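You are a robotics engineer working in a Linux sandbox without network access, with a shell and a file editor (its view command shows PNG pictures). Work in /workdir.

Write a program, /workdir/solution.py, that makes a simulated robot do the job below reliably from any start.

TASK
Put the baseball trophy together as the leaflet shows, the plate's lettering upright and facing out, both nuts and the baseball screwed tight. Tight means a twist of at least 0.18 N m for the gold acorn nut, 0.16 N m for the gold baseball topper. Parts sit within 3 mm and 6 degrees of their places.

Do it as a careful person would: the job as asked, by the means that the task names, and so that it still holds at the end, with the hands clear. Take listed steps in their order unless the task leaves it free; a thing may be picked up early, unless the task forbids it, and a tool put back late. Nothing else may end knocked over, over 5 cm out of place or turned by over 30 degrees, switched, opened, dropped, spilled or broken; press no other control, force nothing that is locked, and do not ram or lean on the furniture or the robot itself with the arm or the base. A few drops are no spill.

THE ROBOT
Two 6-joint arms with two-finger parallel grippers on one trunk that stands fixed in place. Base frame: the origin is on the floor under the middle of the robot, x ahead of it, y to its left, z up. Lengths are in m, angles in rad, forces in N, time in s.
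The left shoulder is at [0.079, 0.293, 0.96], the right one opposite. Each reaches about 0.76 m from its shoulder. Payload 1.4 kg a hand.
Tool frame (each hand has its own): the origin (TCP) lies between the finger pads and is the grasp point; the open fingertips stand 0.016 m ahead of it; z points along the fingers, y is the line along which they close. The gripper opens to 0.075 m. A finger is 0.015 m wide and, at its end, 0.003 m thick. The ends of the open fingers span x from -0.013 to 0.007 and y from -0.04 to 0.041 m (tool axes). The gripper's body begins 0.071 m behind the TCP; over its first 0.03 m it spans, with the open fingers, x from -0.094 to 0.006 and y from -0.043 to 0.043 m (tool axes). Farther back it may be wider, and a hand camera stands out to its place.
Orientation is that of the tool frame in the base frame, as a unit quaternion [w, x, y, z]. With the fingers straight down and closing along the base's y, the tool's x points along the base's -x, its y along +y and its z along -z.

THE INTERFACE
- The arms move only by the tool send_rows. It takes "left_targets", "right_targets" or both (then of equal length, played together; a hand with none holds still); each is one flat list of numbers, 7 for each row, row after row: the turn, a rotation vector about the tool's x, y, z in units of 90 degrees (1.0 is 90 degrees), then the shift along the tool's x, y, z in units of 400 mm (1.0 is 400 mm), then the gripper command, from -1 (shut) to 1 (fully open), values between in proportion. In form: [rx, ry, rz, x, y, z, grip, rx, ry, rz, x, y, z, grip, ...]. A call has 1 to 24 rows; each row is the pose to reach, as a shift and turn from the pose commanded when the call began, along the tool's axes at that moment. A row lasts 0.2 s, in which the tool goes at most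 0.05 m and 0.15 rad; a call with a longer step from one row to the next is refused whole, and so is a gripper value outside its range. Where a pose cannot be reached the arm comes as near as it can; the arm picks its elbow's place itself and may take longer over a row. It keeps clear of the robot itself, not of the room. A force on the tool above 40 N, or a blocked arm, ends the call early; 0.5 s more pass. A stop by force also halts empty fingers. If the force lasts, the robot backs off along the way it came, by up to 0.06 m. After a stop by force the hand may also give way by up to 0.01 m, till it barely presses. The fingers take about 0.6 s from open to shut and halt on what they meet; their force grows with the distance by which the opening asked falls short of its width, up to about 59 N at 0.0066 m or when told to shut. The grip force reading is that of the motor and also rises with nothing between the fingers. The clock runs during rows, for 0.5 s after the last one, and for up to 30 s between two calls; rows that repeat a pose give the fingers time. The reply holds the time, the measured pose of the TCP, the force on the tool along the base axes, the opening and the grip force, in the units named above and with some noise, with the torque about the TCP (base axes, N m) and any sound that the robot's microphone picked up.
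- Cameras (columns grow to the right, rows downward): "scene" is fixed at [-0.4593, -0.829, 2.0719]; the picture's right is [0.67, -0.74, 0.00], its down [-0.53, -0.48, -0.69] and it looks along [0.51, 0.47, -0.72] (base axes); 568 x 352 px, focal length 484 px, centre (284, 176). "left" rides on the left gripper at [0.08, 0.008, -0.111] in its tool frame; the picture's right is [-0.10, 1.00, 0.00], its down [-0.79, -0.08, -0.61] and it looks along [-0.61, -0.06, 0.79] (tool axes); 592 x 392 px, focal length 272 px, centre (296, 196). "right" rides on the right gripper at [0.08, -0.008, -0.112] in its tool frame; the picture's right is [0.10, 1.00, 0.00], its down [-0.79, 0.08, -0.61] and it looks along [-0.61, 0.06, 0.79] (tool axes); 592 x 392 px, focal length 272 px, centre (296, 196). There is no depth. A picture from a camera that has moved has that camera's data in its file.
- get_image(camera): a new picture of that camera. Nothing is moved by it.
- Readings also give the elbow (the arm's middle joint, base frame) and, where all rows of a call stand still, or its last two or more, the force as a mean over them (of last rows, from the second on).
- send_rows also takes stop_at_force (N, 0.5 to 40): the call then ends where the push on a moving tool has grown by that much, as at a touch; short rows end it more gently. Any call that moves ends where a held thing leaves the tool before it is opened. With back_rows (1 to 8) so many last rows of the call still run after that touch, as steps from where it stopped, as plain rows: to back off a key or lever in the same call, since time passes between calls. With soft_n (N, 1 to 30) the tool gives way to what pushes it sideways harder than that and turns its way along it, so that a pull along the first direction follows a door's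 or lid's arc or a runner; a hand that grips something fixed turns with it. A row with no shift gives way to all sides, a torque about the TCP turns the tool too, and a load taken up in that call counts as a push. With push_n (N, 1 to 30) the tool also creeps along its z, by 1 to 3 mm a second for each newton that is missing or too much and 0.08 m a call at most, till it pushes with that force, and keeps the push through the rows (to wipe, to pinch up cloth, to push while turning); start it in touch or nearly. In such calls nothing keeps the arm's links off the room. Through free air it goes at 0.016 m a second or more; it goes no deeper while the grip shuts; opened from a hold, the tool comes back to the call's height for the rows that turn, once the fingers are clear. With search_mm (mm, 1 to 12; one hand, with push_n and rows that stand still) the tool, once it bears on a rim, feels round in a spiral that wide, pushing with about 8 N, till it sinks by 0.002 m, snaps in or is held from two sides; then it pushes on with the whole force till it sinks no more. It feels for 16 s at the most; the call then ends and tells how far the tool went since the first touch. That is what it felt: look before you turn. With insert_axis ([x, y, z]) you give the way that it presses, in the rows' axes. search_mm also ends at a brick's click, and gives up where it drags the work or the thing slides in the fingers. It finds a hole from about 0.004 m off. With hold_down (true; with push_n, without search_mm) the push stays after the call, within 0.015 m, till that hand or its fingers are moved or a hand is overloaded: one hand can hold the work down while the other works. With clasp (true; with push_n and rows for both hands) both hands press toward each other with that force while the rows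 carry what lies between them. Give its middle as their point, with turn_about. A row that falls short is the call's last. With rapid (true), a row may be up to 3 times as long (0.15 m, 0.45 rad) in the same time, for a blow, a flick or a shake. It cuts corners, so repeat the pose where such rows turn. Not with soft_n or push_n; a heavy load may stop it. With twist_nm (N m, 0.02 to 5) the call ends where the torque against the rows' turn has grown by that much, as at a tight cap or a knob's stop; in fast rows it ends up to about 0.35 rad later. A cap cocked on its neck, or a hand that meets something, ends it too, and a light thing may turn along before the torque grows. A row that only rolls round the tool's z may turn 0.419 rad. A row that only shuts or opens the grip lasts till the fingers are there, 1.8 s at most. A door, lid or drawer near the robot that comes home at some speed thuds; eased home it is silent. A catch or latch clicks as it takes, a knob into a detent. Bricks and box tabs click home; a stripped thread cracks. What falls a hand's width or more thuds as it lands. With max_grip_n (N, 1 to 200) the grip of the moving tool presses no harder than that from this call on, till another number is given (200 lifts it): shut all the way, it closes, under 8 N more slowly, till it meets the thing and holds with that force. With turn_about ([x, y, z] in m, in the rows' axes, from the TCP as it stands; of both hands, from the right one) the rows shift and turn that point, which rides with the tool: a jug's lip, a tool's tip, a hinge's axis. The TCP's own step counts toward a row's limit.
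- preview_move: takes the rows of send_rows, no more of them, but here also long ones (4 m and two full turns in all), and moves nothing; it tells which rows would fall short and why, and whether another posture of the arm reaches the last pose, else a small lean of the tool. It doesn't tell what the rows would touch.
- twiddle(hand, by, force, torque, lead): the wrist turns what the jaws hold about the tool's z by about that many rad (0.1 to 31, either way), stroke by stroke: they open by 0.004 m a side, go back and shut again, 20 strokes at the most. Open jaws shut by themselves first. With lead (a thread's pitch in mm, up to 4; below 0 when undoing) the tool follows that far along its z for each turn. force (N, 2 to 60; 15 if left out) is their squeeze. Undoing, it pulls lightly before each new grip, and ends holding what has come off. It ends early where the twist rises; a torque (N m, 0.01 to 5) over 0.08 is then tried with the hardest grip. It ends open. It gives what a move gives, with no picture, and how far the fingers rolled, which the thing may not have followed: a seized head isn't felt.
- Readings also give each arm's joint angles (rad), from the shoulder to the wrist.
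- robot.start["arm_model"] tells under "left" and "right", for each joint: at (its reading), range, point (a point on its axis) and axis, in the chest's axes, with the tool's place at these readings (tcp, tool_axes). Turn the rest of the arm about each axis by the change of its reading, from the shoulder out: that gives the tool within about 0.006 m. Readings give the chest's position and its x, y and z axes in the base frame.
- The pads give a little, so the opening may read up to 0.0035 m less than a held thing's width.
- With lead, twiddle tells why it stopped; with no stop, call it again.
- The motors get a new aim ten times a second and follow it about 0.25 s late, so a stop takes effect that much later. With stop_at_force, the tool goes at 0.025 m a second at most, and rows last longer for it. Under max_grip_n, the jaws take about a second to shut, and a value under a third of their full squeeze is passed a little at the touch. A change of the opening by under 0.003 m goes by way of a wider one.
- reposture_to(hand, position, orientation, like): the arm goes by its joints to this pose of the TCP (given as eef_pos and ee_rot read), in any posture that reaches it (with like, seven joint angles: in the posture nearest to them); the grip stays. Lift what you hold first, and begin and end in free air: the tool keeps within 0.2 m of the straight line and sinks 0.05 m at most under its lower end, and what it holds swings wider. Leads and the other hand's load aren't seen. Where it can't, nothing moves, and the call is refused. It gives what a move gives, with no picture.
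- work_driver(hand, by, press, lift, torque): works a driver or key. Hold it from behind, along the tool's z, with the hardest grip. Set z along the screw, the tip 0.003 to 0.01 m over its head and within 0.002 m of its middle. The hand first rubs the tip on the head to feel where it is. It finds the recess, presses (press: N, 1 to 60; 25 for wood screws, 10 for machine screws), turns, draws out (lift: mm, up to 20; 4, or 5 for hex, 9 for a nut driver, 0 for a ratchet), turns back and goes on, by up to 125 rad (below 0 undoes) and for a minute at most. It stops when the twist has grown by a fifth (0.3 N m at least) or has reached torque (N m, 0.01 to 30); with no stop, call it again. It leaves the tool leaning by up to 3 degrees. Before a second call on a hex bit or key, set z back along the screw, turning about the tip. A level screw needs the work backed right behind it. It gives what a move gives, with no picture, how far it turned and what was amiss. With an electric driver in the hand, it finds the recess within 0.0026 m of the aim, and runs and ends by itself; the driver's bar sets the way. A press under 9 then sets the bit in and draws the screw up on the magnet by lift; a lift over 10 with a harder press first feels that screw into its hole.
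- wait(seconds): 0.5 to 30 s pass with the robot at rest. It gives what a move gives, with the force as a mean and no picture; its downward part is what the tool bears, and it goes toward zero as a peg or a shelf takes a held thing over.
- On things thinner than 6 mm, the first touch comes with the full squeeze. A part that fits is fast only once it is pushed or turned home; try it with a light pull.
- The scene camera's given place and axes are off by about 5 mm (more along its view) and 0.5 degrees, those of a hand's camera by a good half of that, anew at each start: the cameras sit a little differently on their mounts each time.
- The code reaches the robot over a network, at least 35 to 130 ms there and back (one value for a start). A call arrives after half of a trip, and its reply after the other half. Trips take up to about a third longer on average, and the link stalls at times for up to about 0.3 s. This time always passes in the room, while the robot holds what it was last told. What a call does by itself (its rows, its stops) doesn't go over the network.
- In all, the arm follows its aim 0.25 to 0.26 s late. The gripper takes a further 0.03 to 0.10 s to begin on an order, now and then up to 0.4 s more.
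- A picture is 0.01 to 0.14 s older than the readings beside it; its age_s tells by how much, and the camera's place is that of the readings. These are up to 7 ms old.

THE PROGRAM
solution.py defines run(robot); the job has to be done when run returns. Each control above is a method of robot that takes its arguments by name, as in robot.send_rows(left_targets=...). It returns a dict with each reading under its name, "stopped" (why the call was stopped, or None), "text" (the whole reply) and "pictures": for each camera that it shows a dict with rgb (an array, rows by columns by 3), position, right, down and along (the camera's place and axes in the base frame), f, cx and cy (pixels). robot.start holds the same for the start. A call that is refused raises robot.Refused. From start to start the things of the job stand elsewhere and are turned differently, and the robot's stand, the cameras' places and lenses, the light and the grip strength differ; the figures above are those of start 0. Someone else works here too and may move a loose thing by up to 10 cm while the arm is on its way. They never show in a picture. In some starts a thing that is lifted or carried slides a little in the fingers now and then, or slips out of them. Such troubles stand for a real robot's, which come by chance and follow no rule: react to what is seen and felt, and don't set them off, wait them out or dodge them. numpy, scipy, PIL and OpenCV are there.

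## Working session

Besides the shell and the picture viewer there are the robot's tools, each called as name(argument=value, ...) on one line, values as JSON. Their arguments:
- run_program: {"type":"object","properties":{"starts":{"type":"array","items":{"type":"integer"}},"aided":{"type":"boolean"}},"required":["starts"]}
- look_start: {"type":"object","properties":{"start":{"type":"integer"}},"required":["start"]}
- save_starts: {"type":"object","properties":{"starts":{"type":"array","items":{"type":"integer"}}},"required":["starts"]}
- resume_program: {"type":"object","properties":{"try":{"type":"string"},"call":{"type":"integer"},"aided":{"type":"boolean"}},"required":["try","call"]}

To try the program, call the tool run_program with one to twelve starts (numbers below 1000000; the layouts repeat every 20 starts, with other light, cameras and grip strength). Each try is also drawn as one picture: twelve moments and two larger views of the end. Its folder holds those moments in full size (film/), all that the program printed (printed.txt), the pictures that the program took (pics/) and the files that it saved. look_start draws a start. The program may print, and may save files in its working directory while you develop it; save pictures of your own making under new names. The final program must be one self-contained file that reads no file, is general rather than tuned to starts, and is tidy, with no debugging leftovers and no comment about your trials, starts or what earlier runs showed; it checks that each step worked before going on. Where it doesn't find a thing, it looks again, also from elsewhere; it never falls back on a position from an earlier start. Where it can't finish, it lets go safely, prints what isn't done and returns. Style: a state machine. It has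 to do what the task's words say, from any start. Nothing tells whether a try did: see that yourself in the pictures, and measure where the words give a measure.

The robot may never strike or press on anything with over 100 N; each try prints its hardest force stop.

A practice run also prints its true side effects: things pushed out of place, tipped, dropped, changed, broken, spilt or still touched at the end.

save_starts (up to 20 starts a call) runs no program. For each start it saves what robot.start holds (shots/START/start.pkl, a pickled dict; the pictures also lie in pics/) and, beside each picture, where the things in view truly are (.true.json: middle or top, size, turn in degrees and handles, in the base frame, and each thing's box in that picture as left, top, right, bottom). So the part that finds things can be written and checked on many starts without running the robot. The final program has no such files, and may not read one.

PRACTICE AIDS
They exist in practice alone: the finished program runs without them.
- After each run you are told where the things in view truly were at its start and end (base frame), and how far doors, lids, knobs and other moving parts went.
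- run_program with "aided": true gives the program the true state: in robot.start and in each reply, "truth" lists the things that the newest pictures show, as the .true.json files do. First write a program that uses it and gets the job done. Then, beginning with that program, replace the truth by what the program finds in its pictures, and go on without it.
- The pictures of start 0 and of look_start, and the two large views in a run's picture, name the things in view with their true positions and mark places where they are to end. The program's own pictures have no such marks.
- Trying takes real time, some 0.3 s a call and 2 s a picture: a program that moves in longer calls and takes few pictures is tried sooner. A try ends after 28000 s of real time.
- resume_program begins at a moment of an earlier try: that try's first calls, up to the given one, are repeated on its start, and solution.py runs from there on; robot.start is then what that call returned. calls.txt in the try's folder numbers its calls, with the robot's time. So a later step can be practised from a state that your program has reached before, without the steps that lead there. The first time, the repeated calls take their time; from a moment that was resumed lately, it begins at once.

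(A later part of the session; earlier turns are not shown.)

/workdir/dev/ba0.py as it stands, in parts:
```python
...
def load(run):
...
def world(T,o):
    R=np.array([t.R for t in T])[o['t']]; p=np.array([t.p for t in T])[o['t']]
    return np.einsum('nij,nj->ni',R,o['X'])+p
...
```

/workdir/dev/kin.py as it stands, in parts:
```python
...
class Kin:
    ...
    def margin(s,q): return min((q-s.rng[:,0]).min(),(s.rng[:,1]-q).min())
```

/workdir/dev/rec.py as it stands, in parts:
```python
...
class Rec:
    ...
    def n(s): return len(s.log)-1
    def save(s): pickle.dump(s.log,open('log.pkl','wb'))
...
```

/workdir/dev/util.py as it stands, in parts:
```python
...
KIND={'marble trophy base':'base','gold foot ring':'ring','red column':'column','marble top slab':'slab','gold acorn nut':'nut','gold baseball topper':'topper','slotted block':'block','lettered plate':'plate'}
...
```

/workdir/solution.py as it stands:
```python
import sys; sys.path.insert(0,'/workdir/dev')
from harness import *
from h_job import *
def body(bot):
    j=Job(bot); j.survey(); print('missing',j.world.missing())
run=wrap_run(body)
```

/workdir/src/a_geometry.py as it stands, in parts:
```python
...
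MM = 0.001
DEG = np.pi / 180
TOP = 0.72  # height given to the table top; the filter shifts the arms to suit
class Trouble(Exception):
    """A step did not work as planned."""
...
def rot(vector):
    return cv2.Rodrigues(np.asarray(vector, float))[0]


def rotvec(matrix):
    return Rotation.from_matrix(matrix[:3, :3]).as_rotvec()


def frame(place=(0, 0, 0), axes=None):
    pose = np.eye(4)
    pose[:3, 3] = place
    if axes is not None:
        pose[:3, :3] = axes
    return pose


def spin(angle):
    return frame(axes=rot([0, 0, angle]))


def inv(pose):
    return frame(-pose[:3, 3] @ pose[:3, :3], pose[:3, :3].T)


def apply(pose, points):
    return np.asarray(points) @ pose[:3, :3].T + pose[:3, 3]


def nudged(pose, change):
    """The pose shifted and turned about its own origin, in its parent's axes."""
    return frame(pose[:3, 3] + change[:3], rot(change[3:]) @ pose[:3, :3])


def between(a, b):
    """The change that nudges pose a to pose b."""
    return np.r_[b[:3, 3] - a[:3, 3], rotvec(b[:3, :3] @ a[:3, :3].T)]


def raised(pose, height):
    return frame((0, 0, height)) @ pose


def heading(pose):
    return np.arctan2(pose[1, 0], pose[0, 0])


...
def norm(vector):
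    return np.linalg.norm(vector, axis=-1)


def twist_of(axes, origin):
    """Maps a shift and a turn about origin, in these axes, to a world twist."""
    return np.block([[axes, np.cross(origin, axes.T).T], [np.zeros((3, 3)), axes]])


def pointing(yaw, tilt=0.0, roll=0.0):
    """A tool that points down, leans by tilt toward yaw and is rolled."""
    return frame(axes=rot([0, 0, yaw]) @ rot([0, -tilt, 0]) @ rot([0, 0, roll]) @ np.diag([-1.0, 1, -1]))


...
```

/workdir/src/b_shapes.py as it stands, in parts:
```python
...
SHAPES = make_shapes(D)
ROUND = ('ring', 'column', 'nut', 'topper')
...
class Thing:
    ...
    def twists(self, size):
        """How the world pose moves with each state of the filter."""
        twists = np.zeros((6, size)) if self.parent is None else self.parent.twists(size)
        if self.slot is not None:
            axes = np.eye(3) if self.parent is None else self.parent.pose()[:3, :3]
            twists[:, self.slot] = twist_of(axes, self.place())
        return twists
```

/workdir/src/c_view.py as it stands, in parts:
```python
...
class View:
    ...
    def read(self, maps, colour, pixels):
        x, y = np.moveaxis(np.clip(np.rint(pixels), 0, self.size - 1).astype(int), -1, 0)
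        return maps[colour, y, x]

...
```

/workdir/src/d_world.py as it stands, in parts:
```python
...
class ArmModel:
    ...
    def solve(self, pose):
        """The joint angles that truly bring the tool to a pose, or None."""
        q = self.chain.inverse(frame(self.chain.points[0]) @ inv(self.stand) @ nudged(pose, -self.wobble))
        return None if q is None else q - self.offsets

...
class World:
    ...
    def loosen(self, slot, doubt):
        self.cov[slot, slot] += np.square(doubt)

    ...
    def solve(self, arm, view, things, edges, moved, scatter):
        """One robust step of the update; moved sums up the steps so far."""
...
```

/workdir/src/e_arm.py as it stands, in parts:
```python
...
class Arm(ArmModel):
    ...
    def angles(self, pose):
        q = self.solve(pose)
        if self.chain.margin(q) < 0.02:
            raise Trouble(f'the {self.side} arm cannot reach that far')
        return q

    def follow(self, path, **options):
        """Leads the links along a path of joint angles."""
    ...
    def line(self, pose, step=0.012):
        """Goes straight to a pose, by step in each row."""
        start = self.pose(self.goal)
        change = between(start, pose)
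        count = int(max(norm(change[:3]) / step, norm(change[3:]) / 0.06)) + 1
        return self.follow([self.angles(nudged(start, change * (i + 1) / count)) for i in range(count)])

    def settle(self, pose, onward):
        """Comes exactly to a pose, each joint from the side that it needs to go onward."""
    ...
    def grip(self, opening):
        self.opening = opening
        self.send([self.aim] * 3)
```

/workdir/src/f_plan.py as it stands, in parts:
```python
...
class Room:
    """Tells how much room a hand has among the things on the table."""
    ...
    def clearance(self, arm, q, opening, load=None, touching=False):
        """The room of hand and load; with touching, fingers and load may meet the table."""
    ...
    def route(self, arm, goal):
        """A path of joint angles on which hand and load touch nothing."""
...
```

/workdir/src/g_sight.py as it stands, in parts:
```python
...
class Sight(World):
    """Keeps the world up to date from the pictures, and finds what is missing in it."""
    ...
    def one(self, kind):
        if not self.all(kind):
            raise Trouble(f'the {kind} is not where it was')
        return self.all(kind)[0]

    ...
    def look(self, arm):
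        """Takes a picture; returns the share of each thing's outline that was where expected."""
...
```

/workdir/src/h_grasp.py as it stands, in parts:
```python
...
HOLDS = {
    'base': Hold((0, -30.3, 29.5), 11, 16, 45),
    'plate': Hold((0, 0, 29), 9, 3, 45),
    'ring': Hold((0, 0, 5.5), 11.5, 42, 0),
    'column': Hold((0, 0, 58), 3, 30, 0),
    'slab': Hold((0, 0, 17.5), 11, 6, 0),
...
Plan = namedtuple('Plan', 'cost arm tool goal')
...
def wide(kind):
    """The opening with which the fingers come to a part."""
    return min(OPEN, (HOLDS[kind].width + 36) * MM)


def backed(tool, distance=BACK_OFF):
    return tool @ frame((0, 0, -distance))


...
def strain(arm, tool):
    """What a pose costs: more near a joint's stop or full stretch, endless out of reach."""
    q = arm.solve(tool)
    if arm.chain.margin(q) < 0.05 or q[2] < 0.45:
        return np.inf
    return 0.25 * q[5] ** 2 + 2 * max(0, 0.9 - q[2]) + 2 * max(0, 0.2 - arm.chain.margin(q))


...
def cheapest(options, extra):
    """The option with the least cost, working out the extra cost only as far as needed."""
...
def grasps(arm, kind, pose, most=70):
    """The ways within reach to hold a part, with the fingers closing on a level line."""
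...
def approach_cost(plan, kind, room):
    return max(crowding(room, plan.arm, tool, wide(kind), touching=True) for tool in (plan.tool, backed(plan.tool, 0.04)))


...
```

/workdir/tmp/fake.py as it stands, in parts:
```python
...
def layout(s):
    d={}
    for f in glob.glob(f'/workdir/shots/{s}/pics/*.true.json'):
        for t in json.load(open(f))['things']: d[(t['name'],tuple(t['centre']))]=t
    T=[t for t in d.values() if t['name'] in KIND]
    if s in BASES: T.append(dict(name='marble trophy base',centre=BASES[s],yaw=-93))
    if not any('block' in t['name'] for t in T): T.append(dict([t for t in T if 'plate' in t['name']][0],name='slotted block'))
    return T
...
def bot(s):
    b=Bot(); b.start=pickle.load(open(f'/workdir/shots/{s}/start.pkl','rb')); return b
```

```bash
cd /workdir; cat src/h_grasp.py; cat src/h_job.py; cat dev/harness.py dev/rec.py dev/util.py; cat tmp/fake.py tmp/t14.py tmp/t13.py tmp/mv.py
```

```text
from g_sight import *
from collections import namedtuple
# ------------------------------------------------------------------- grasps

# Where each kind is held: the place on it, how far ahead of the TCP, its width there,
# and how far the tool may lean while it is mounted.
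Hold = namedtuple('Hold', 'place depth width tilt')
HOLDS = {
    'base': Hold((0, -30.3, 29.5), 11, 16, 45),
    'plate': Hold((0, 0, 29), 9, 3, 45),
    'ring': Hold((0, 0, 5.5), 11.5, 42, 0),
    'column': Hold((0, 0, 58), 3, 30, 0),
    'slab': Hold((0, 0, 17.5), 11, 6, 0),
    'nut': Hold((0, 0, 7.5), 10, 26, 0),
    'topper': Hold((0, 0, 59.7), 0, 54, 0),
}

# The leaflet's steps: the place of each part on the base, and the height at which it enters.
Step = namedtuple('Step', 'kind place entry')
STEPS = [Step('plate', (0, -30.3, 26), 34)] + [
    Step(kind, (x, 9.5, height), 151)
    for kind, height, xs in (('ring', 24, both(62)), ('column', 40, both(62)), ('slab', 125, [0]),
                             ('nut', 137, both(62)), ('topper', 137, [0])) for x in xs]
HOVER, BACK_OFF = 0.007, 0.06

Plan = namedtuple('Plan', 'cost arm tool goal')
Load = namedtuple('Load', 'kind local')


def wide(kind):
    """The opening with which the fingers come to a part."""
    return min(OPEN, (HOLDS[kind].width + 36) * MM)


def backed(tool, distance=BACK_OFF):
    return tool @ frame((0, 0, -distance))


def hovering(step, seat):
    return raised(seat, (step.entry - step.place[2]) * MM + HOVER)


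def strain(arm, tool):
    """What a pose costs: more near a joint's stop or full stretch, endless out of reach."""
    q = arm.solve(tool)
    if arm.chain.margin(q) < 0.05 or q[2] < 0.45:
        return np.inf
    return 0.25 * q[5] ** 2 + 2 * max(0, 0.9 - q[2]) + 2 * max(0, 0.2 - arm.chain.margin(q))


def crowding(room, arm, tool, opening, load=None, touching=False):
    """What the lack of room costs."""
    clearance = room.clearance(arm, arm.solve(tool), opening, load, touching)
    return np.inf if clearance < 0.005 else 40 * max(0, 0.02 - clearance)


def cheapest(options, extra):
    """The option with the least cost, working out the extra cost only as far as needed."""
    best = None
    for option in sorted((one for one in options if one.cost < np.inf), key=lambda one: one.cost):
        if best is not None and option.cost >= best.cost:
            break
        option = extra(option)
        if option is not None and option.cost < (np.inf if best is None else best.cost):
            best = option
    return best


def grasps(arm, kind, pose, most=70):
    """The ways within reach to hold a part, with the fingers closing on a level line."""
    hold = HOLDS[kind]
    lengthwise = kind in ('plate', 'base')
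    yaws = heading(pose) + np.arange(0, 360, 180 if lengthwise else 15) * DEG
    tilts = [tilt for tilt in ((-45, -35, -25, -15) if lengthwise else ()) + (0, 15, 25, 35, 45, 50, 55, 60, 65) if abs(tilt) <= most]
    for yaw, tilt, along in itertools.product(yaws, np.array(tilts) * DEG, (0, -12, 12, -22, 22) if lengthwise else (0,)):
        place = apply(pose, (np.array(hold.place) + (along, 0, 0)) * MM)
        tool = frame(place) @ pointing(yaw, tilt) @ frame((-4 * MM * np.sin(tilt), 0, -hold.depth * MM))
        cost = strain(arm, tool)
        if cost < np.inf:
            cost += strain(arm, backed(tool)) + strain(arm, raised(tool, 0.02))
            yield Plan(cost / 3 + 2 * abs(tilt) + abs(along) / 40, arm, tool, None)


def approach_cost(plan, kind, room):
    return max(crowding(room, plan.arm, tool, wide(kind), touching=True) for tool in (plan.tool, backed(plan.tool, 0.04)))


def seating(arm, load, step, base, room):
    """The best turn in which to bring a held part to its place on the base."""
    turns = {'plate': [0], 'slab': [0, 180]}.get(step.kind, range(0, 360, 15))
    options = []
    for turn in turns:
        seat = base @ frame(np.array(step.place) * MM) @ spin(turn * DEG)
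        top = hovering(step, seat) @ inv(load.local)
        cost = strain(arm, raised(top, 0.006))
        if cost < np.inf:
            facing = abs(wrap(heading(top) - heading(base) + np.pi / 2))
            options.append(Plan(cost + strain(arm, lowest(step, seat, load)) + 0.3 * facing * (step.kind != 'plate'), arm, top, seat))

    def extra(option):
        opening = (HOLDS[step.kind].width + 12) * MM
        return option._replace(cost=option.cost + max(
            crowding(room, arm, tool, opening) for tool in (option.tool, lowest(step, option.goal, load))))
    return cheapest(options, extra)


def lowest(step, seat, load):
    """The tool's pose as it lets go of a part; a ring slides down the rest of its rod."""
    return raised(seat, 0.058 if step.kind == 'ring' else 0) @ inv(load.local)


def mounting(arms, kind, pose, step, base, room, room_at_base):
    """The best way to take a part from a pose and mount it without setting it down."""
    def extra(plan):
        cost = approach_cost(plan, kind, room)
        seat = cost < np.inf and seating(plan.arm, Load(kind, inv(plan.tool) @ pose), step, base, room_at_base)
        return plan._replace(cost=plan.cost + cost + seat.cost, goal=seat.goal) if seat else None
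    return cheapest([plan for arm in arms for plan in grasps(arm, kind, pose, HOLDS[kind].tilt)], extra)
from g_sight import *
# ------------------------------------------------------------------ the job

# Places to look from, for the left hand: x, y, z, yaw, tilt.
OUTLOOKS = [(0.30, 0.14, 1.03, -0.25, 0.45), (0.36, 0.22, 0.98, -0.1, 0.7), (0.29, 0.2, 1.0, -0.3, 0.05),
            (0.28, 0.36, 0.99, 0.2, 0.05), (0.33, 0.42, 1.0, 0.35, 0.6)]
PARKED = (0.26, 0.52, 1.0, 0.8, 0.15)


class Job:
    def __init__(self, robot):
        self.robot = robot
        self.arms = [Arm(robot, side) for side in ('right', 'left')]
        self.world = Sight(self.arms)
        self.active = None

    @staticmethod
    def outlook(arm, x, y, z, yaw, tilt):
        side = np.sign(arm.chain.shoulder[1])
        return frame((x, side * y, z)) @ pointing(side * yaw, tilt)

    def travel(self, arm, pose):
        """Brings a hand to a pose on a free way, the other arm first out of its way."""
        for other in self.arms:
            if other is not arm and self.active in (None, other):
                self.glide(other, self.outlook(other, *PARKED))
        self.active = arm
        self.glide(arm, pose)

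    def glide(self, arm, pose):
        room = Room([thing for thing in self.world.things if thing is not arm.held])
        arm.follow(room.route(arm, arm.angles(pose)))

    def survey(self):
        for arm in self.arms:
            for place in OUTLOOKS:
                self.travel(arm, self.outlook(arm, *place))
                self.world.look(arm)
from rec import *
import traceback, time
def truth_of(bot,kind,near):
    c=[t for t in bot.truth if KIND.get(t['name'])==kind]
    return min(c,key=lambda t:np.linalg.norm(np.array(t['centre'])-near)) if c else None
def wrap_run(body):
    def run(robot):
        bot=Rec(robot)
        try: body(bot)
        except Exception: traceback.print_exc(file=sys.stdout)
        finally: bot.save()
    return run
"""Recording / replaying robot wrappers."""
from util import *
import copy
def pack(r):
    r=dict(r)
    if r.get('pictures'):
        r['pictures']={c:dict(p,rgb=cv2.imencode('.png',p['rgb'],[cv2.IMWRITE_PNG_COMPRESSION,1])[1]) for c,p in r['pictures'].items()}
    return r
def unpack(r):
    r=dict(r)
    if r.get('pictures'): r['pictures']={c:dict(p,rgb=cv2.imdecode(p['rgb'],1)) for c,p in r['pictures'].items()}
    return r
class Rec:
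    def __init__(s,robot): s.robot=robot; s.start=robot.start; s.Refused=robot.Refused; s.log=[('start',{},pack(robot.start))]; s.truth=robot.start.get('truth',[]); s.last=robot.start
    def __getattr__(s,name):
        def call(**a):
            try: r=getattr(s.robot,name)(**a)
            except s.Refused as e: s.log.append((name,a,{'refused':str(e)})); print('REFUSED',name,e); raise
            s.log.append((name,a,pack(r))); s.truth=r.get('truth',s.truth); s.last=r
            extra={k:v for k,v in r.items() if not k.startswith(('left_','right_','chest','time_s','text','pictures','truth','stopped','arm_model','taken')) and 'allow a turn' not in k}
            if extra or r.get('stopped'): print('  !',len(s.log)-1,name,r.get('stopped'),extra)
            return r
        return call
    @property
    def n(s): return len(s.log)-1
    def save(s): pickle.dump(s.log,open('log.pkl','wb'))
class End(BaseException): pass
class Play:
    class Refused(Exception): pass
    def __init__(s,run,stop=10**9):
        s.log=pickle.load(open('/workdir/runs/%s/log.pkl'%run,'rb')); s.start=s.last=unpack(s.log[0][2]); s.n=0; s.stop=stop; s.truth=s.start.get('truth',[])
    def __getattr__(s,name):
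        def call(**a):
            s.n+=1
            if s.n>=len(s.log) or s.n>s.stop: raise End('end of log')
            n,b,r=s.log[s.n]
            if n!=name: raise End('diverged at %d: %s vs %s'%(s.n,name,n))
            if 'refused' in r: raise s.Refused(r['refused'])
            s.truth=r.get('truth',s.truth); s.last=unpack(r); return s.last
        return call
import sys; sys.path[:0]=['/workdir/src','/workdir/dev']
import pickle, numpy as np, cv2
from PIL import Image
np.set_printoptions(linewidth=220,suppress=True,precision=2)
KIND={'marble trophy base':'base','gold foot ring':'ring','red column':'column','marble top slab':'slab','gold acorn nut':'nut','gold baseball topper':'topper','slotted block':'block','lettered plate':'plate'}
def draw(rgb,view,things=None,sc=2,crop=None):
    im=cv2.resize(rgb,None,fx=sc,fy=sc,interpolation=cv2.INTER_CUBIC)
    def dot(u,c):
        x,y=int((u[0]+.5)*sc),int((u[1]+.5)*sc)
        if 0<=x<im.shape[1] and 0<=y<im.shape[0]: im[y:y+1+(sc>3),x:x+1+(sc>3)]=c
    for u in view.outline(things or view.things)['pixel']: dot(u,(0,255,255))
    if hasattr(view,'edges'):
        for u in view.edges['found']: dot(u,(255,0,255))
    if crop: im=im[crop[1]*sc:crop[3]*sc,crop[0]*sc:crop[2]*sc]
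    return np.ascontiguousarray(im[::-1,::-1])
def sheet(ims,cols,path):
    w=max(i.shape[1] for i in ims);h=max(i.shape[0] for i in ims); M=Image.new('RGB',(w*cols,h*((len(ims)+cols-1)//cols)))
    for k,i in enumerate(ims): M.paste(Image.fromarray(i),(k%cols*w,k//cols*h))
    M.save(path)
import sys; sys.path.insert(0,'/workdir/dev')
from util import *
import json,glob
from h_grasp import *
BASES={8:(0.575,-0.128),12:(0.54,-0.234),17:(0.575,-0.234),18:(0.61,-0.128)}
def layout(s):
    d={}
    for f in glob.glob(f'/workdir/shots/{s}/pics/*.true.json'):
        for t in json.load(open(f))['things']: d[(t['name'],tuple(t['centre']))]=t
    T=[t for t in d.values() if t['name'] in KIND]
    if s in BASES: T.append(dict(name='marble trophy base',centre=BASES[s],yaw=-93))
    if not any('block' in t['name'] for t in T): T.append(dict([t for t in T if 'plate' in t['name']][0],name='slotted block'))
    return T
class Bot: pass
def fill(W,s):
    for t in sorted(layout(s),key=lambda t:'plate' in t['name']):
        k=KIND[t['name']]; P=frame([*t['centre'][:2],TOP])@spin(t['yaw']*DEG)
        if k=='plate': W.put(Thing(k),P@IN_BLOCK,W.one('block'),SEATED)
        else: W.put(Thing(k),P,None,STANDING)
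    L=apply(inv(W.one('base').pose()),GRID); W.bare=(abs(L[...,0])<.6)&(L[...,1]>-.24)&((L[...,1]<.18)|((L[...,1]<.4)&(abs(L[...,0])>.24)))
def bot(s):
    b=Bot(); b.start=pickle.load(open(f'/workdir/shots/{s}/start.pkl','rb')); return b
from fake import *
import time
for s in range(20):
    b=bot(s); arms=[Arm(b,h) for h in ('right','left')]; W=Sight(arms); fill(W,s); out=[]
    for t in W.things:
        if t.kind=='block': continue
        room=Room([x for x in W.things if x is not t and not (t.kind=='block')]+([] if t.kind!='base' else []))
        if t.kind=='base': room.points=np.vstack([room.points,apply(t.pose(),SKINS['base'][SKINS['base'][:,2]>.04])])
        p=cheapest([g for a in arms for g in grasps(a,t.kind,t.pose())],lambda g:g._replace(cost=g.cost+approach_cost(g,t.kind,room)))
        out.append(t.kind[:2]+':'+('NONE%s'%t.place()[:2] if p is None else '%s%d/%.1f'%(p.arm.side[0],round(np.degrees(np.arccos(-p.tool[2,2]))),p.cost)))
    print(s,*sorted(out))
s=0; b=bot(s); arms=[Arm(b,h) for h in ('right','left')]
for kind,step in (('column',STEPS[3]),('plate',STEPS[0])):
  for a in arms[:1] if kind=='column' else arms:
    print(kind,a.side)
    for x in np.arange(.5,.27,-.03):
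        row=''
        for y in np.arange(.05,-.4,-.03):
            B=Thing('base',frame((x,y,TOP))@spin(-93*DEG)); room=Room([B]); P=frame((.4,-.3 if a.side=='right' else .12,TOP))@spin(-93*DEG)
            p=mounting([a],kind,P,step,B.pose(),Room([]),room); row+='  -  ' if p is None else ' %.1f '%p.cost if kind=='column' else ' %3d '%round(np.degrees(np.arcsin(-p.tool[2,0])))
        print('%.2f'%x,row)
import sys; sys.path.insert(0,'/workdir/dev')
from harness import *
from h_job import *
for run in sys.argv[1:]:
    bot=Play(run); j=Job(bot); W=j.world; look=W.look; prev=[]
    def lk(arm):
        global prev
        s=look(arm)
        ch=['+'+t.kind for t in W.things if t not in prev]+['-'+t.kind for t in prev if t not in W.things]+['?%s%.2f'%(t.kind,x) for t,x in s.items() if x<.5]; prev=list(W.things)
        print(arm.side[0],*ch,end=' | '); return s
    W.look=lk; j.survey()
    truth={}
    for n,a,r in bot.log:
        for t in r.get('truth',[]): truth.setdefault((t['name'],tuple(t['centre'])),t)
    print('\n',run,'missing',W.missing())
    for t in W.things:
        c=min((x for x in truth.values() if KIND.get(x['name'])==t.kind),key=lambda x:norm(np.array(x['centre'][:2])-t.place()[:2]))
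        print(t.kind,np.round((t.place()[:2]-c['centre'][:2])*1000),round(wrap(heading(t.pose())-c['yaw']*DEG)/DEG) if t.kind not in ROUND else '',end='; ')
    T=W.table(); B=W.one('base').place(); print('\nbase',B,'edge',[round(GRID[np.argmax(T[:,k]>0),80,0]-B[0],3) for k in (50,70,90,110)],'y',GRID[0,np.flatnonzero(T[40]>0)[[0,-1]],1]-B[1])
import sys, glob
from PIL import Image, ImageDraw
# usage: mv.py out cols scale crop(x0,y0,x1,y1|-) files...
out,cols,sc,crop=sys.argv[1],int(sys.argv[2]),float(sys.argv[3]),sys.argv[4]
fs=sys.argv[5:]
ims=[]
for f in fs:
    im=Image.open(f).convert('RGB')
    if crop!='-': im=im.crop(tuple(int(x) for x in crop.split(',')))
    if 'left' in f.split('/')[-1] or 'right' in f.split('/')[-1]: im=im.rotate(180)
    im=im.resize((int(im.width*sc),int(im.height*sc)),Image.BICUBIC)
    ImageDraw.Draw(im).text((3,3),f.split('/')[-1],fill=(255,255,0))
    ims.append(im)
w=max(i.width for i in ims);h=max(i.height for i in ims)
M=Image.new('RGB',(w*cols,h*((len(ims)+cols-1)//cols)))
for i,im in enumerate(ims): M.paste(im,((i%cols)*w,(i//cols)*h))
M.save(out)
```

View /workdir/start0/pics/000_scene.png

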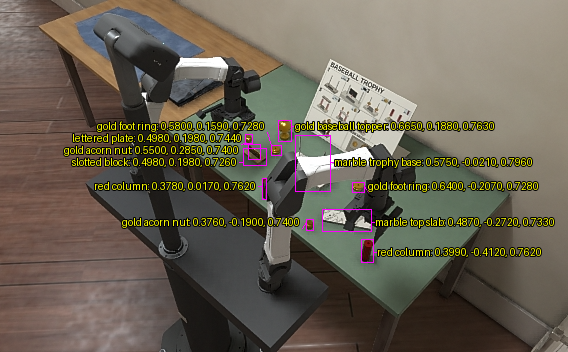

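```bash
cd /workdir; ls runs pics tmp | head -120; python3 - <<'E'
import sys; sys.path.insert(0,'tmp')
from fake import *
for s in range(20):
    T=layout(s); 
    print(s, ' '.join('%s(%.2f,%.2f%s)'%(KIND[t['name']][:2],t['centre'][0],t['centre'][1],',%d'%t['yaw'] if KIND[t['name']] in('slab','block') else '') for t in sorted(T,key=lambda t:KIND[t['name']]) if KIND[t['name']]!='plate'))
E
```

```text
pics:

runs:
002_start1
003_start16
004_start16
005_start16
006_start16
007_start16
008_start10
008_start14
008_start2
008_start3
008_start6
009_start1
010_start1
010_start10
010_start16
010_start17
010_start2
010_start6

tmp:
a.png
b.png
fake.py
fing.py
fing2.py
fing3.py
fing4.py
m_scene_0.png
m_scene_1.png
mont.py
mv.py
poses.pkl
t1.py
t10.py
t11.py
t12.py
t13.py
t14.py
t2.py
t3.py
t5.py
t6.py
t7.py
t8.py
t9.py
0 ba(0.57,-0.02) bl(0.50,0.20,-96) co(0.38,0.02) co(0.40,-0.41) nu(0.55,0.28) nu(0.38,-0.19) ri(0.58,0.16) ri(0.64,-0.21) sl(0.49,-0.27,-62) to(0.67,0.19)
1 ba(0.61,-0.06) bl(0.56,0.19,-100) co(0.77,0.20) co(0.56,-0.29) nu(0.51,0.30) nu(0.67,-0.27) ri(0.64,0.14) ri(0.46,-0.22) sl(0.48,-0.41,175) to(0.46,0.11)
2 ba(0.50,-0.02) bl(0.40,0.18,-93) co(0.61,0.15) co(0.41,-0.41) nu(0.41,0.30) nu(0.38,-0.15) ri(0.55,0.20) ri(0.54,-0.18) sl(0.48,-0.31,-47) to(0.42,0.42)
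3 ba(0.57,-0.09) bl(0.47,0.11,-85) co(0.43,-0.01) co(0.44,-0.31) nu(0.60,0.23) nu(0.38,-0.20) ri(0.63,0.11) ri(0.49,-0.26) sl(0.53,-0.47,86) to(0.45,0.24)
4 ba(0.54,-0.06) bl(0.44,0.20,-109) co(0.51,0.39) co(0.43,-0.17) nu(0.47,0.07) nu(0.61,-0.24) ri(0.62,0.12) ri(0.51,-0.28) sl(0.43,-0.44,28) to(0.65,0.28)
5 ba(0.50,-0.09) bl(0.44,0.12,-113) co(0.39,0.03) co(0.43,-0.42) nu(0.57,0.05) nu(0.55,-0.32) ri(0.63,0.10) ri(0.43,-0.23) sl(0.34,-0.32,98) to(0.49,0.24)
6 ba(0.47,-0.20) bl(0.38,0.04,-105) co(0.36,-0.12) co(0.64,-0.52) nu(0.54,0.16) nu(0.47,-0.54) ri(0.44,-0.02) ri(0.40,-0.38) sl(0.30,-0.48,-106) to(0.59,0.07)
7 ba(0.57,-0.09) bl(0.46,0.09,-83) co(0.64,0.06) co(0.41,-0.14) nu(0.45,0.22) nu(0.63,-0.35) ri(0.69,0.11) ri(0.49,-0.22) sl(0.43,-0.36,63) to(0.41,-0.03)
8 ba(0.57,-0.13) bl(0.52,0.17,-99) co(0.70,0.08) co(0.52,-0.42) nu(0.41,0.16) nu(0.45,-0.48) ri(0.60,0.09) ri(0.62,-0.30) sl(0.43,-0.33,64) to(0.41,-0.05)
9 ba(0.57,-0.02) bl(0.47,0.21,-125) co(0.67,0.20) co(0.39,-0.12) nu(0.58,0.38) nu(0.58,-0.32) ri(0.52,0.11) ri(0.48,-0.18) sl(0.49,-0.42,-80) to(0.45,0.08)
10 ba(0.50,-0.02) bl(0.39,0.22,-68) co(0.44,0.11) co(0.56,-0.28) nu(0.38,0.08) nu(0.61,-0.32) ri(0.53,0.18) ri(0.56,-0.20) sl(0.38,-0.24,-69) to(0.45,0.41)
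11 ba(0.54,-0.20) bl(0.44,-0.04,-85) co(0.64,0.05) co(0.68,-0.55) nu(0.44,0.14) nu(0.37,-0.23) ri(0.59,-0.05) ri(0.43,-0.28) sl(0.42,-0.47,-166) to(0.49,0.20)
12 ba(0.54,-0.23) bl(0.59,0.04,-54) co(0.65,0.09) co(0.43,-0.47) nu(0.57,0.22) nu(0.36,-0.32) ri(0.46,0.02) ri(0.46,-0.33) sl(0.39,-0.59,-8) to(0.37,-0.09)
13 ba(0.57,-0.09) bl(0.43,0.02,-124) co(0.74,0.12) co(0.36,-0.26) nu(0.51,0.07) nu(0.64,-0.32) ri(0.55,0.13) ri(0.56,-0.29) sl(0.49,-0.36,-58) to(0.49,0.31)
14 ba(0.50,-0.16) bl(0.38,-0.01,-125) co(0.58,0.14) co(0.55,-0.40) nu(0.58,0.02) nu(0.57,-0.46) ri(0.47,0.03) ri(0.49,-0.34) sl(0.39,-0.44,-86) to(0.44,0.28)
15 ba(0.50,-0.16) bl(0.42,0.00,-62) co(0.36,0.09) co(0.50,-0.53) nu(0.52,0.26) nu(0.45,-0.58) ri(0.54,0.00) ri(0.40,-0.28) sl(0.36,-0.43,109) to(0.32,-0.02)
16 ba(0.43,-0.16) bl(0.29,-0.04,-67) co(0.50,-0.03) co(0.33,-0.39) nu(0.55,0.05) nu(0.30,-0.30) ri(0.38,0.06) ri(0.46,-0.35) sl(0.41,-0.51,-95) to(0.50,0.23)
17 ba(0.57,-0.23) bl(0.45,-0.05,-63) co(0.52,0.11) co(0.61,-0.46) nu(0.49,0.05) nu(0.71,-0.66) ri(0.56,-0.02) ri(0.53,-0.40) sl(0.42,-0.48,51) to(0.41,-0.18)
18 ba(0.61,-0.13) bl(0.42,0.11,-104) co(0.73,0.16) co(0.56,-0.35) nu(0.49,0.18) nu(0.60,-0.47) ri(0.61,0.02) ri(0.51,-0.30) sl(0.40,-0.40,-61) to(0.51,0.29)
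19 ba(0.54,-0.13) bl(0.43,0.04,-111) co(0.37,-0.11) co(0.64,-0.38) nu(0.62,0.08) nu(0.46,-0.45) ri(0.53,0.09) ri(0.46,-0.29) sl(0.57,-0.43,-42) to(0.56,0.17)
```

```bash
cd /workdir; ls runs/009_start1 runs/010_start1 | head -30; head -20 runs/010_start1/calls.txt; cat > tmp/t15.py <<'E'
from fake import *
b=bot(0); arms=[Arm(b,h) for h in ('right','left')]
a=arms[0]; print(a.chain.range.T, a.chain.links*1000, a.chain.root*1000, a.chain.wrist*1000)
for bx,by in [(.61,-.056),(.575,-.02),(.61,-.128),(.575,-.092),(.575,-.234),(.54,-.056),(.5,-.02),(.54,-.2),(.5,-.16),(.433,-.163)]:
    B=frame((bx,by,TOP))@spin(-93*DEG)
    room=Room([]); room.points=apply(B,SKINS['base'][SKINS['base'][:,2]>.04])
    res=[]
    for out in range(0,50,5):
        best=None
        for a in arms:
          for flip in (0,180):
            for tilt in range(-55,56,5):
                for along in (0,-10,10,-20,20,-30,30):
                    R=B[:3,:3]@rot([out*DEG,0,0])@pointing(flip*DEG,tilt*DEG)[:3,:3]
                    tool=frame(apply(B,np.array([along,-30.3,29.5])*MM),R)@frame((0,0,-.011))
                    q=a.solve(tool)
                    if a.chain.margin(q)<.03 or q[2]<.4: continue
                    c=room.clearance(a,q,.036,touching=True)
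                    if c>.004 and (best is None or abs(tilt)+abs(along)<best[0]): best=(abs(tilt)+abs(along),a.side[0],flip,tilt,along,round(c*1000),q.round(2))
        if best: res.append((out,best[1:]))
        if len(res)==2: break
    print(bx,by,*res,sep='\n     ')
E
cd tmp; time python3 t15.py
```

```text
runs/009_start1:
calls.txt
film.png
log.pkl
printed.txt
solution.py

runs/010_start1:
calls.txt
film
film.png
log.pkl
pics
printed.txt
solution.py
1 4.2 s send_rows
2 6.5 s send_rows
3 6.7 s get_image
4 11.5 s send_rows
5 11.7 s get_image
6 15.4 s send_rows
7 15.5 s get_image
8 18.9 s send_rows
9 19.0 s get_image
10 21.9 s send_rows
11 22.0 s get_image
12 25.5 s send_rows
13 29.9 s send_rows
14 30.0 s get_image
15 33.1 s send_rows
16 33.2 s get_image
17 36.4 s send_rows
18 36.5 s get_image
19 39.7 s send_rows
20 39.8 s get_image
[[-2.58 -1.54  0.03 -1.54  0.03 -2.06]
 [ 3.02  2.06  3.05  1.54  3.11  2.06]] [ 25.47+262.8j  250.68 +28.1j    0.57 -73.93j] (19.960187286290704+40.90000000000005j) [ -44.02   -0.05 -166.34]
0.61
     -0.056
     (0, ('r', 180, 35, -10, 4, array([ 0.35,  1.38,  0.5 ,  0.99,  1.02, -1.09])))
     (5, ('r', 180, 35, -10, 5, array([ 0.36,  1.22,  0.85,  0.73,  1.05, -1.09])))
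0.575
     -0.02
     (0, ('r', 180, 30, 0, 5, array([ 0.45,  1.22,  0.8 ,  0.85,  1.12, -1.01])))
     (5, ('r', 180, 10, 30, 5, array([ 0.52,  1.3 ,  0.61,  1.06,  1.47, -1.  ])))
0.61
     -0.128
     (0, ('r', 180, 30, 0, 5, array([ 0.23,  1.26,  0.72,  1.  ,  1.07, -1.24])))
     (5, ('r', 180, 10, 30, 5, array([ 0.3 ,  1.22,  0.77,  1.01,  1.44, -1.21])))
0.575
     -0.092
     (0, ('r', 180, 30, 0, 5, array([ 0.32,  1.09,  1.05,  0.79,  1.09, -1.15])))
     (5, ('r', 180, 10, 30, 5, array([ 0.39,  1.09,  1.03,  0.87,  1.45, -1.13])))
0.575
     -0.234
     (0, ('r', 180, 30, 0, 5, array([ 0.04,  1.03,  1.18,  0.88,  1.05, -1.47])))
     (5, ('r', 0, 15, -20, 5, array([0.19, 1.01, 1.19, 0.93, 1.85, 1.82])))
0.54
     -0.056
     (0, ('r', 180, 30, 0, 5, array([ 0.41,  0.99,  1.26,  0.64,  1.11, -1.05])))
     (5, ('l', 0, 15, -20, 5, array([ 0.65,  1.36,  0.51,  1.06,  1.4 , -0.97])))
0.5
     -0.02
     (0, ('r', 180, 30, 0, 5, array([ 0.52,  0.91,  1.43,  0.5 ,  1.14, -0.94])))
     (5, ('l', 0, 15, -20, 5, array([ 0.64,  1.01,  1.2 ,  0.72,  1.4 , -0.98])))
0.54
     -0.2
     (0, ('r', 180, 30, 0, 5, array([ 0.11,  0.89,  1.45,  0.71,  1.06, -1.38])))
     (5, ('r', 0, 15, -20, 5, array([0.28, 0.91, 1.37, 0.86, 1.85, 1.92])))
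0.5
     -0.16
     (0, ('r', 180, 30, 0, 5, array([ 0.22,  0.77,  1.68,  0.53,  1.07, -1.26])))
     (5, ('r', 0, 10, -30, 5, array([0.39, 0.82, 1.56, 0.76, 1.77, 2.02])))
0.433
     -0.163
     (0, ('r', 180, 30, 0, 5, array([ 0.25,  0.58,  2.04,  0.35,  1.07, -1.22])))
     (5, ('l', 0, 15, -20, 5, array([ 0.93,  1.33,  0.56,  0.99,  1.47, -0.69])))
real	0m14.749s
user	0m14.158s
sys	0m0.371s
```

```bash
cd /workdir; git add src dev tmp/*.py solution.py >/dev/null 2>&1; git -c user.name=me -c user.email=me@x commit -qm "perception, arm, planner" ; cat runs/009_start1/solution.py | head -60; cat runs/010_start1/printed.txt; cd tmp; time python3 t13.py 010_start1 010_start6 010_start16
```

```text
import sys; sys.path.insert(0,'/workdir/dev')
from lib0 import *
def run(robot):
    b=Bot(robot)
    try:
        b.move('left',[0.3,0.35,0.98],ori(0,0.1)); b.move('right',[0.3,-0.35,0.98],ori(0,0.1))
        # preview keep-out
        p0,R0=b.cmd['right']
        for az in (-0.8,0,0.7):
          for th in (0,0.35,0.7):
            s=''
            for r in (0.2,0.24,0.28,0.32,0.36,0.40,0.44):
                p=np.array([.06+r*np.cos(az),-.3+r*np.sin(az),0.74]); R=ori(az,th)
                row=list(R2rv(R0.T@R)/(np.pi/2))+list(R0.T@(p-p0)/0.4)+[1.]
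                t=robot.preview_move(right_targets=[float(x) for x in row])
                s+=' %.2f:%s'%(r,'body' if 'body' in t['text'] else 'short' if 'short' in t['text'] and 'no row' not in t['text'].lower() else 'ok')
                if r in(.2,.44) and az==0 and th==.7: print({k:v for k,v in t.items()})
            print(az,th,s)
        b.move('left',[0.28,0.13,1.02],ori(-1.3,0.85))
        for yaw,g in ((0,1),(0,-1),(0.8,-1),(1.57,1),(1.57,-1),(2.3,-1),(-1.0,-1)):
            b.move('right',[0.33,-0.17,0.95],ori(yaw,0),g=g,hold=3); b.pic('left')
        b.pic('scene')
        r=b.call('reposture_to',hand='right',position=[0.33,-0.17,0.951],orientation=R2q(ori(-1.0,0))); print(r['text'])
    finally: b.save()
missing []
r +base +slab +block +plate +column +ring +topper +nut +nut | r +column +ring ?slab0.32 ?plate0.45 | r | r | r ?slab0.41 | l | l ?slab0.00 ?plate0.17 | l | l | l | 
 010_start1 missing []
base [ 1. -0.] 0; slab [ 1. -0.] -180; block [-0.  0.] 0; plate [-1.  0.] 0; column [-1. -0.] ; ring [ 0. -1.] ; topper [-1. -0.] ; nut [-0. -1.] ; nut [1. 0.] ; column [0. 0.] ; ring [-0.  0.] ; 
base [ 0.61 -0.06  0.72] edge [np.float64(-0.271), np.float64(-0.261), np.float64(-0.251), np.float64(-0.241)] y [-0.59  0.61]
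r | r | r +base +block +plate +column +ring +nut | r +slab +column +topper ?nut0.34 | r +nut | l +ring | l | l | l | l | 
 010_start6 missing []
base [-3. -5.] 0; block [-3. -5.] 0; plate [-3. -5.] 0; column [-4. -5.] ; ring [-4. -5.] ; nut [-2. -4.] ; slab [-4. -5.] -180; column [-4. -6.] ; topper [-4. -5.] ; nut [-4. -6.] ; ring [-4. -5.] ; 
base [ 0.47 -0.2   0.72] edge [np.float64(-0.245), np.float64(-0.235), np.float64(-0.235), np.float64(-0.215)] y [-0.6  0.6]
r | r | r +base +block +plate +column +column +nut +ring +ring +topper | r +slab | r | l +nut | l | l | l | l | 
 010_start16 missing []
base [ 1. -0.] 0; block [0. 0.] 0; plate [0. 0.] 0; column [ 0. -0.] ; column [-0.  0.] ; nut [ 0. -0.] ; ring [1. 1.] ; ring [-0.  0.] ; topper [-1.  1.] ; slab [1. 0.] 180; nut [1. 0.] ; 
base [ 0.43 -0.16  0.72] edge [np.float64(-0.234), np.float64(-0.234), np.float64(-0.234), np.float64(-0.224)] y [-0.6  0.6]bash: git: command not found

real	0m23.264s
user	0m36.128s
sys	0m1.944s
```

```bash
cd /workdir; mkdir -p bak; cp -r src bak/src_0
python3 - <<'E'
import re
p='src/b_shapes.py'; s=open(p).read()
s=s.replace("""            twists[:, self.slot] = twist_of(axes, self.place())
""","""            own = twist_of(axes, self.place())
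            if self.kind in ROUND:
                own[:, 3:] -= np.outer(own[:, 3:] @ self.local[:3, 2], self.local[:3, 2])
            twists[:, self.slot] = own
""")
open(p,'w').write(s)
p='src/h_grasp.py'; s=open(p).read()
old=s[s.index('def grasps('):s.index('def approach_cost(')]
new='''def grasps(arm, kind, pose, most=70):
    """The ways within reach to hold a standing part."""
    hold = HOLDS[kind]
    lengthwise = kind in ('plate', 'base')
    yaws = np.arange(0, 360, 180 if lengthwise else 15)
    tilts = [tilt for tilt in ((-45, -35, -25, -15) if lengthwise else ()) + (0, 15, 25, 35, 45, 50, 55, 60, 65) if abs(tilt) <= most]
    # Only on the base do the fingers close askew, which keeps the palm off the rods.
    skews = (7, 15, 25) if kind == 'base' else (0,)
    for yaw, tilt, skew, along in itertools.product(yaws, tilts, skews, (0, -12, 12, -22, 22) if lengthwise else (0,)):
        place = frame((np.array(hold.place) + (along, 0, 0)) * MM, rot([skew * DEG, 0, 0]))
        tool = pose @ place @ pointing(yaw * DEG, tilt * DEG) @ frame((-4 * MM * np.sin(tilt * DEG), 0, -hold.depth * MM))
        cost = strain(arm, tool)
        if cost < np.inf:
            cost += strain(arm, backed(tool)) + strain(arm, raised(tool, 0.02))
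            yield Plan(cost / 3 + abs(tilt) / 30 + skew / 8 + abs(along) / 40, arm, tool, None)


'''
s=s.replace(old,new)
s+='''

def picking(arms, thing, room):
    """The best way to take hold of a part."""
    def extra(plan):
        return plan._replace(cost=plan.cost + approach_cost(plan, thing.kind, room))
    return cheapest([plan for arm in arms for plan in grasps(arm, thing.kind, thing.pose())], extra)
'''
open(p,'w').write(s)
E
cat > src/i_skills.py <<'E'
from h_grasp import *
# ------------------------------------------------------------------- skills

PARKED = (0.26, 0.52, 1.0, 0.8, 0.15)
UP = np.array([0, 0, 1.0])
IN_HAND = np.array([1 * MM] * 3 + [2 * DEG] * 3)


def outlook(arm, x, y, z, yaw, tilt):
    side = np.sign(arm.chain.shoulder[1])
    return frame((x, side * y, z)) @ pointing(side * yaw, tilt)


class Hands:
    """The moves that the job is made of, each guided and checked by sight."""

    def __init__(self, robot):
        self.arms = [Arm(robot, side) for side in ('right', 'left')]
        self.world = Sight(self.arms)
        self.active = None

    def room(self, *without):
        return Room([thing for thing in self.world.things if thing not in without])

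    def travel(self, arm, pose):
        """Brings a hand to a pose on a free way, the other arm first out of its way."""
        for other in self.arms:
            if other is not arm and self.active in (None, other):
                self.glide(other, outlook(other, *PARKED))
        self.active = arm
        self.glide(arm, pose)

    def glide(self, arm, pose):
        arm.follow(self.room(arm.held).route(arm, arm.angles(pose)))
        if arm.held is not None:
            self.world.loosen(arm.held.slot, IN_HAND)

    def watch(self, arm, *things):
        """Takes a picture in which these things have to show."""
        shares = self.world.look(arm)
        for thing in things:
            if shares.get(thing, 0) < 0.3:
                raise Trouble(f'the {thing.kind} is not where it should be')

    def take(self, arm, thing, tool):
        """Closes the fingers on a part, following it by sight."""
        relative, width = inv(thing.pose()) @ tool, HOLDS[thing.kind].width * MM
        arm.opening = wide(thing.kind)
        self.travel(arm, backed(tool))
        self.watch(arm, thing)
        if norm(between(tool, thing.pose() @ relative)[:3]) > 0.008:
            raise Trouble(f'the {thing.kind} has moved')
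        near = backed(thing.pose() @ relative, 0.022)
        arm.line(near)
        arm.settle(near, near[:3, 2] * 0.02)
        self.watch(arm, thing)
        arm.line(thing.pose() @ relative, 0.008)
        self.watch(arm, thing)
        arm.grip(width - 0.003 if thing.kind == 'base' else 0)
        if not width - 0.0045 < arm.gap < width + 0.003:
            raise Trouble(f'the fingers missed the {thing.kind}')

    def lift(self, arm, thing, height):
        """Raises a part that the fingers have closed on and sees how it sits in them."""
        pose, tool = thing.pose(), arm.pose()
        off = apply(inv(tool) @ pose, np.array(HOLDS[thing.kind].place) * MM)[1]
        self.world.put(thing, frame(-off * tool[:3, 1]) @ pose, arm, IN_HAND)
        arm.held = thing
        arm.line(raised(arm.pose(arm.goal), height), 0.008)
        self.watch(arm, thing)

    def let_go(self, arm, parent, doubt):
        thing, arm.held = arm.held, None
        self.world.put(thing, thing.pose(), parent, doubt)
        arm.grip(min(OPEN, (HOLDS[thing.kind].width + 14) * MM))
E
cat > dev/harness.py <<'E'
from rec import *
import traceback, time, io, os, glob
import b_shapes
def truth_of(bot,kind,near):
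    c=[t for t in bot.truth if KIND.get(t['name'])==kind]
    return min(c,key=lambda t:np.linalg.norm(np.array(t['centre'])-near)) if c else None
def wrap_run(body):
    def run(robot):
        bot=Rec(robot)
        try: body(bot)
        except Exception: traceback.print_exc(file=sys.stdout)
        finally: bot.save()
    return run
def checkpoint(bot,obj):
    class P(pickle.Pickler):
        def persistent_id(s,o):
            if o is bot: return 'bot'
            if type(o).__name__=='View': return 'none'
            if type(o) is list:
                for k,v in b_shapes.SHAPES.items():
                    if o is v: return k
    with open('ck_%d.pkl'%bot.n,'wb') as f: P(f).dump(obj)
def restore(bot,run,n):
    class U(pickle.Unpickler):
        def persistent_load(s,k): return bot if k=='bot' else None if k=='none' else b_shapes.SHAPES[k]
    bot.n0=n
    return U(open('/workdir/runs/%s/ck_%d.pkl'%(run,n),'rb')).load()
E
python3 - <<'E'
p='/workdir/dev/rec.py'; s=open(p).read()
s=s.replace("class Rec:\n","class Rec:\n    n0=0\n").replace("def n(s): return len(s.log)-1","def n(s): return len(s.log)-1+s.n0").replace("print('  !',len(s.log)-1,","print('  !',s.n,")
open(p,'w').write(s)
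E
cat > dev/trace.py <<'E'
E
rm dev/trace.py
cat > dev/tracing.py <<'E'
from harness import *
from i_skills import *
def mm(d): return '%s %s'%(np.round(d[:3]*1000,1),np.round(d[3:]/DEG,1))
def instrument(bot,moves=True,looks=True):
    def patch(cls,name,after):
        f=getattr(cls,name); f=getattr(f,'orig',f)
        def g(s,*a,**k):
            r=f(s,*a,**k); after(s,r,*a); return r
        g.orig=f; setattr(cls,name,g)
    def moved(tag):
        def after(arm,r,*a):
            print(bot.n,tag,arm.side[0],'err',mm(between(arm.pose(arm.goal),arm.pose())),'jerr',np.round((arm.q-SLACK*arm.sense-arm.goal)*1000).astype(int),'way',arm.way.astype(int),'F',np.round(bot.last[arm.side+'_force']))
        return after
    if moves:
        patch(Arm,'follow',moved('follow')); patch(Arm,'settle',moved('settle'))
        patch(Arm,'grip',lambda arm,r,*a:print(bot.n,'grip gap %.1f'%(arm.gap*1000),bot.last[arm.side+'_gripper_force']))
    if looks:
        patch(Sight,'look',lambda W,r,arm:print(bot.n,'look',arm.side[0],' '.join('%s%.2f'%(t.kind[:2],x) for t,x in r.items()),'| held '+mm(np.r_[arm.held.local[:3,3],rotvec(arm.held.pose())]) if arm.held else ''))
E
cat > solution.py <<'E'
import sys; sys.path.insert(0,'/workdir/dev')
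from tracing import *
OUTLOOKS = [(0.30, 0.14, 1.03, -0.25, 0.45), (0.36, 0.22, 0.98, -0.1, 0.7), (0.29, 0.2, 1.0, -0.3, 0.05),
            (0.28, 0.36, 0.99, 0.2, 0.05), (0.33, 0.42, 1.0, 0.35, 0.6)]
def body(bot):
    H=Hands(bot); W=H.world
    for arm in H.arms[::-1]:
        for place in OUTLOOKS:
            H.travel(arm,outlook(arm,*place)); W.look(arm)
    checkpoint(bot,H); instrument(bot)
    B=W.one('base'); room=H.room(B); room.points=np.vstack([room.points,apply(B.pose(),SKINS['base'][SKINS['base'][:,2]>.04])])
    p=picking(H.arms,B,room); arm=p.arm; print(p.cost,arm.side,p.tool)
    H.take(arm,B,p.tool); checkpoint(bot,H)
    site=frame((.385,-.185,TOP))@spin(-85*DEG); rel=inv(B.pose())@arm.pose(arm.goal)
    B0=B.pose(); W.put(B,B0,arm,[.003,.003,.003,.05,.05,.05])
    for k in (1,2,3):
        arm.line(nudged(B0,between(B0,site)*k/3)@rel,.008); W.loosen(B.slot,[.003,.003,.003,.05,.05,.05]); W.look(arm); print('base',mm(between(site,B.pose())),truth_of(bot,'base',B.place()))
    P=B.pose(); W.put(B,frame((*P[:2,3],TOP))@spin(heading(P)),None,STANDING)
    arm.grip(.036); arm.line(backed(arm.pose())); W.look(arm); print('base',mm(between(site,B.pose())),truth_of(bot,'base',B.place()))
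    checkpoint(bot,H)
run=wrap_run(body)
E
```

```text
(no output)
```

run_program(starts=[16], aided=true)

```text
start 16: the program ran to its end; ended at 65 s after 32 calls; force stops 0; side effects: tr base is still touched; picture: runs/011_start16/film.png
truly, at the start (base frame, m): lettered plate middle [0.286, -0.038, 0.744], turned -67.0 degrees; gold foot ring middle [0.383, 0.056, 0.728], turned 62.0 degrees; red column middle [0.5, -0.027, 0.762], turned 62.0 degrees; gold foot ring middle [0.46, -0.351, 0.728], turned 31.0 degrees; red column middle [0.331, -0.389, 0.762], turned -89.0 degrees; marble top slab middle [0.412, -0.507, 0.733], turned -95.0 degrees; gold acorn nut middle [0.554, 0.052, 0.74], turned 52.0 degrees; gold acorn nut middle [0.302, -0.296, 0.74], turned -144.0 degrees; gold baseball topper middle [0.498, 0.228, 0.763], turned -95.0 degrees; slotted block middle [0.286, -0.038, 0.726], turned -67.0 degrees; marble trophy base middle [0.433, -0.162, 0.796], turned -93.0 degrees; leaflet middle [0.713, -0.184, 0.853], turned -95.0 degrees
truly, at the end (base frame, m): lettered plate middle [0.286, -0.038, 0.744], turned -67.0 degrees; gold foot ring middle [0.383, 0.056, 0.728], turned 62.0 degrees; gold foot ring middle [0.46, -0.351, 0.728], turned 31.0 degrees; red column middle [0.331, -0.389, 0.762], turned -89.0 degrees; marble top slab middle [0.412, -0.507, 0.733], turned -95.0 degrees; gold acorn nut middle [0.302, -0.296, 0.74], turned -144.0 degrees; marble trophy base middle [0.43, -0.162, 0.797], turned -93.0 degrees; slotted block middle [0.286, -0.038, 0.726], turned -67.0 degrees; leaflet middle [0.713, -0.184, 0.853], turned -95.0 degrees
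3.138166602328228 left [[ 0.11  0.96  0.24  0.41]
 [ 0.96 -0.05 -0.27 -0.16]
 [-0.25  0.26 -0.93  0.76]
 [ 0.    0.    0.    1.  ]]
23 follow r err [-0.6  1.6 -1.6] [ 0.4  0.3 -0.2] jerr [1 1 5 2 0 5] way [-1  1 -1  1  1  1] F [-2.  3. -3.]
25 follow l err [4.1 2.6 1.8] [ 0.1 -0.2  0. ] jerr [-8 -2 -2  3  2 -8] way [-1  1  1 -1  1 -1] F [ 1. -1.  2.]
26 look l ba0.72 bl0.90 sl1.00 
27 follow l err [ 2.7 -0.8  2.3] [-0.3 -0.1 -0.1] jerr [ -4   3 -13   5  -2  -4] way [-1  1 -1 -1 -1 -1] F [-4.  6.  1.]
28 settle l err [ 2.1 -2.7  3.2] [-0.5 -0.4  0. ] jerr [  0   2 -14   1   2  -1] way [-1  1 -1 -1 -1 -1] F [-4.  6.  0.]
29 look l ba0.72 sl1.00 
30 follow l err [-0.1  2.  -0.6] [0.1 0.1 0.1] jerr [-2 -6 13 -4  0  0] way [-1  1 -1 -1 -1 -1] F [-3.  6.  1.]
31 look l ba0.74 
32 grip gap 22.0 55.5
Traceback (most recent call last):
  File "/workdir/dev/harness.py", line 10, in run
    try: body(bot)
         ~~~~^^^^^
  File "solution.py", line 13, in body
    H.take(arm,B,p.tool); checkpoint(bot,H)
    ~~~~~~^^^^^^^^^^^^^^
  File "/workdir/src/i_skills.py", line 61, in take
    raise Trouble(f'the fingers missed the {thing.kind}')
a_geometry.Trouble: the fingers missed the base
```

```bash
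cd /workdir; ls runs/011_start16 runs/011_start16/pics runs/011_start16/film; tail -12 runs/011_start16/calls.txt; python3 tmp/mv.py tmp/a.png 2 1 - $(ls runs/011_start16/pics/*left.png | tail -3) $(ls runs/011_start16/film/* | tail -1)
```

```text
runs/011_start16:
calls.txt
ck_22.pkl
film
film.png
log.pkl
pics
printed.txt
solution.py

runs/011_start16/film:
00_0s.png
01_6s.png
02_12s.png
03_20s.png
04_26s.png
05_33s.png
06_40s.png
07_47s.png
08_54s.png
09_59s.png
10_65s.png
11_65s.png

runs/011_start16/pics:
000_left.json
000_left.png
000_right.json
000_right.png
000_scene.json
000_scene.png
004_left.json
004_left.png
007_left.json
007_left.png
009_left.json
009_left.png
012_left.json
012_left.png
014_left.json
014_left.png
018_right.json
018_right.png
021_right.json
021_right.png
023_right.json
023_right.png
026_right.json
026_right.png
028_right.json
028_right.png
034_left.json
034_left.png
038_left.json
038_left.png
040_left.json
040_left.png
21 42.7 s send_rows
22 42.8 s get_image
23 47.4 s send_rows
24 53.5 s send_rows
25 57.3 s send_rows
26 57.4 s get_image
27 59.1 s send_rows
28 61.1 s send_rows
29 61.2 s get_image
30 63.1 s send_rows
31 63.2 s get_image
32 64.9 s send_rows
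```

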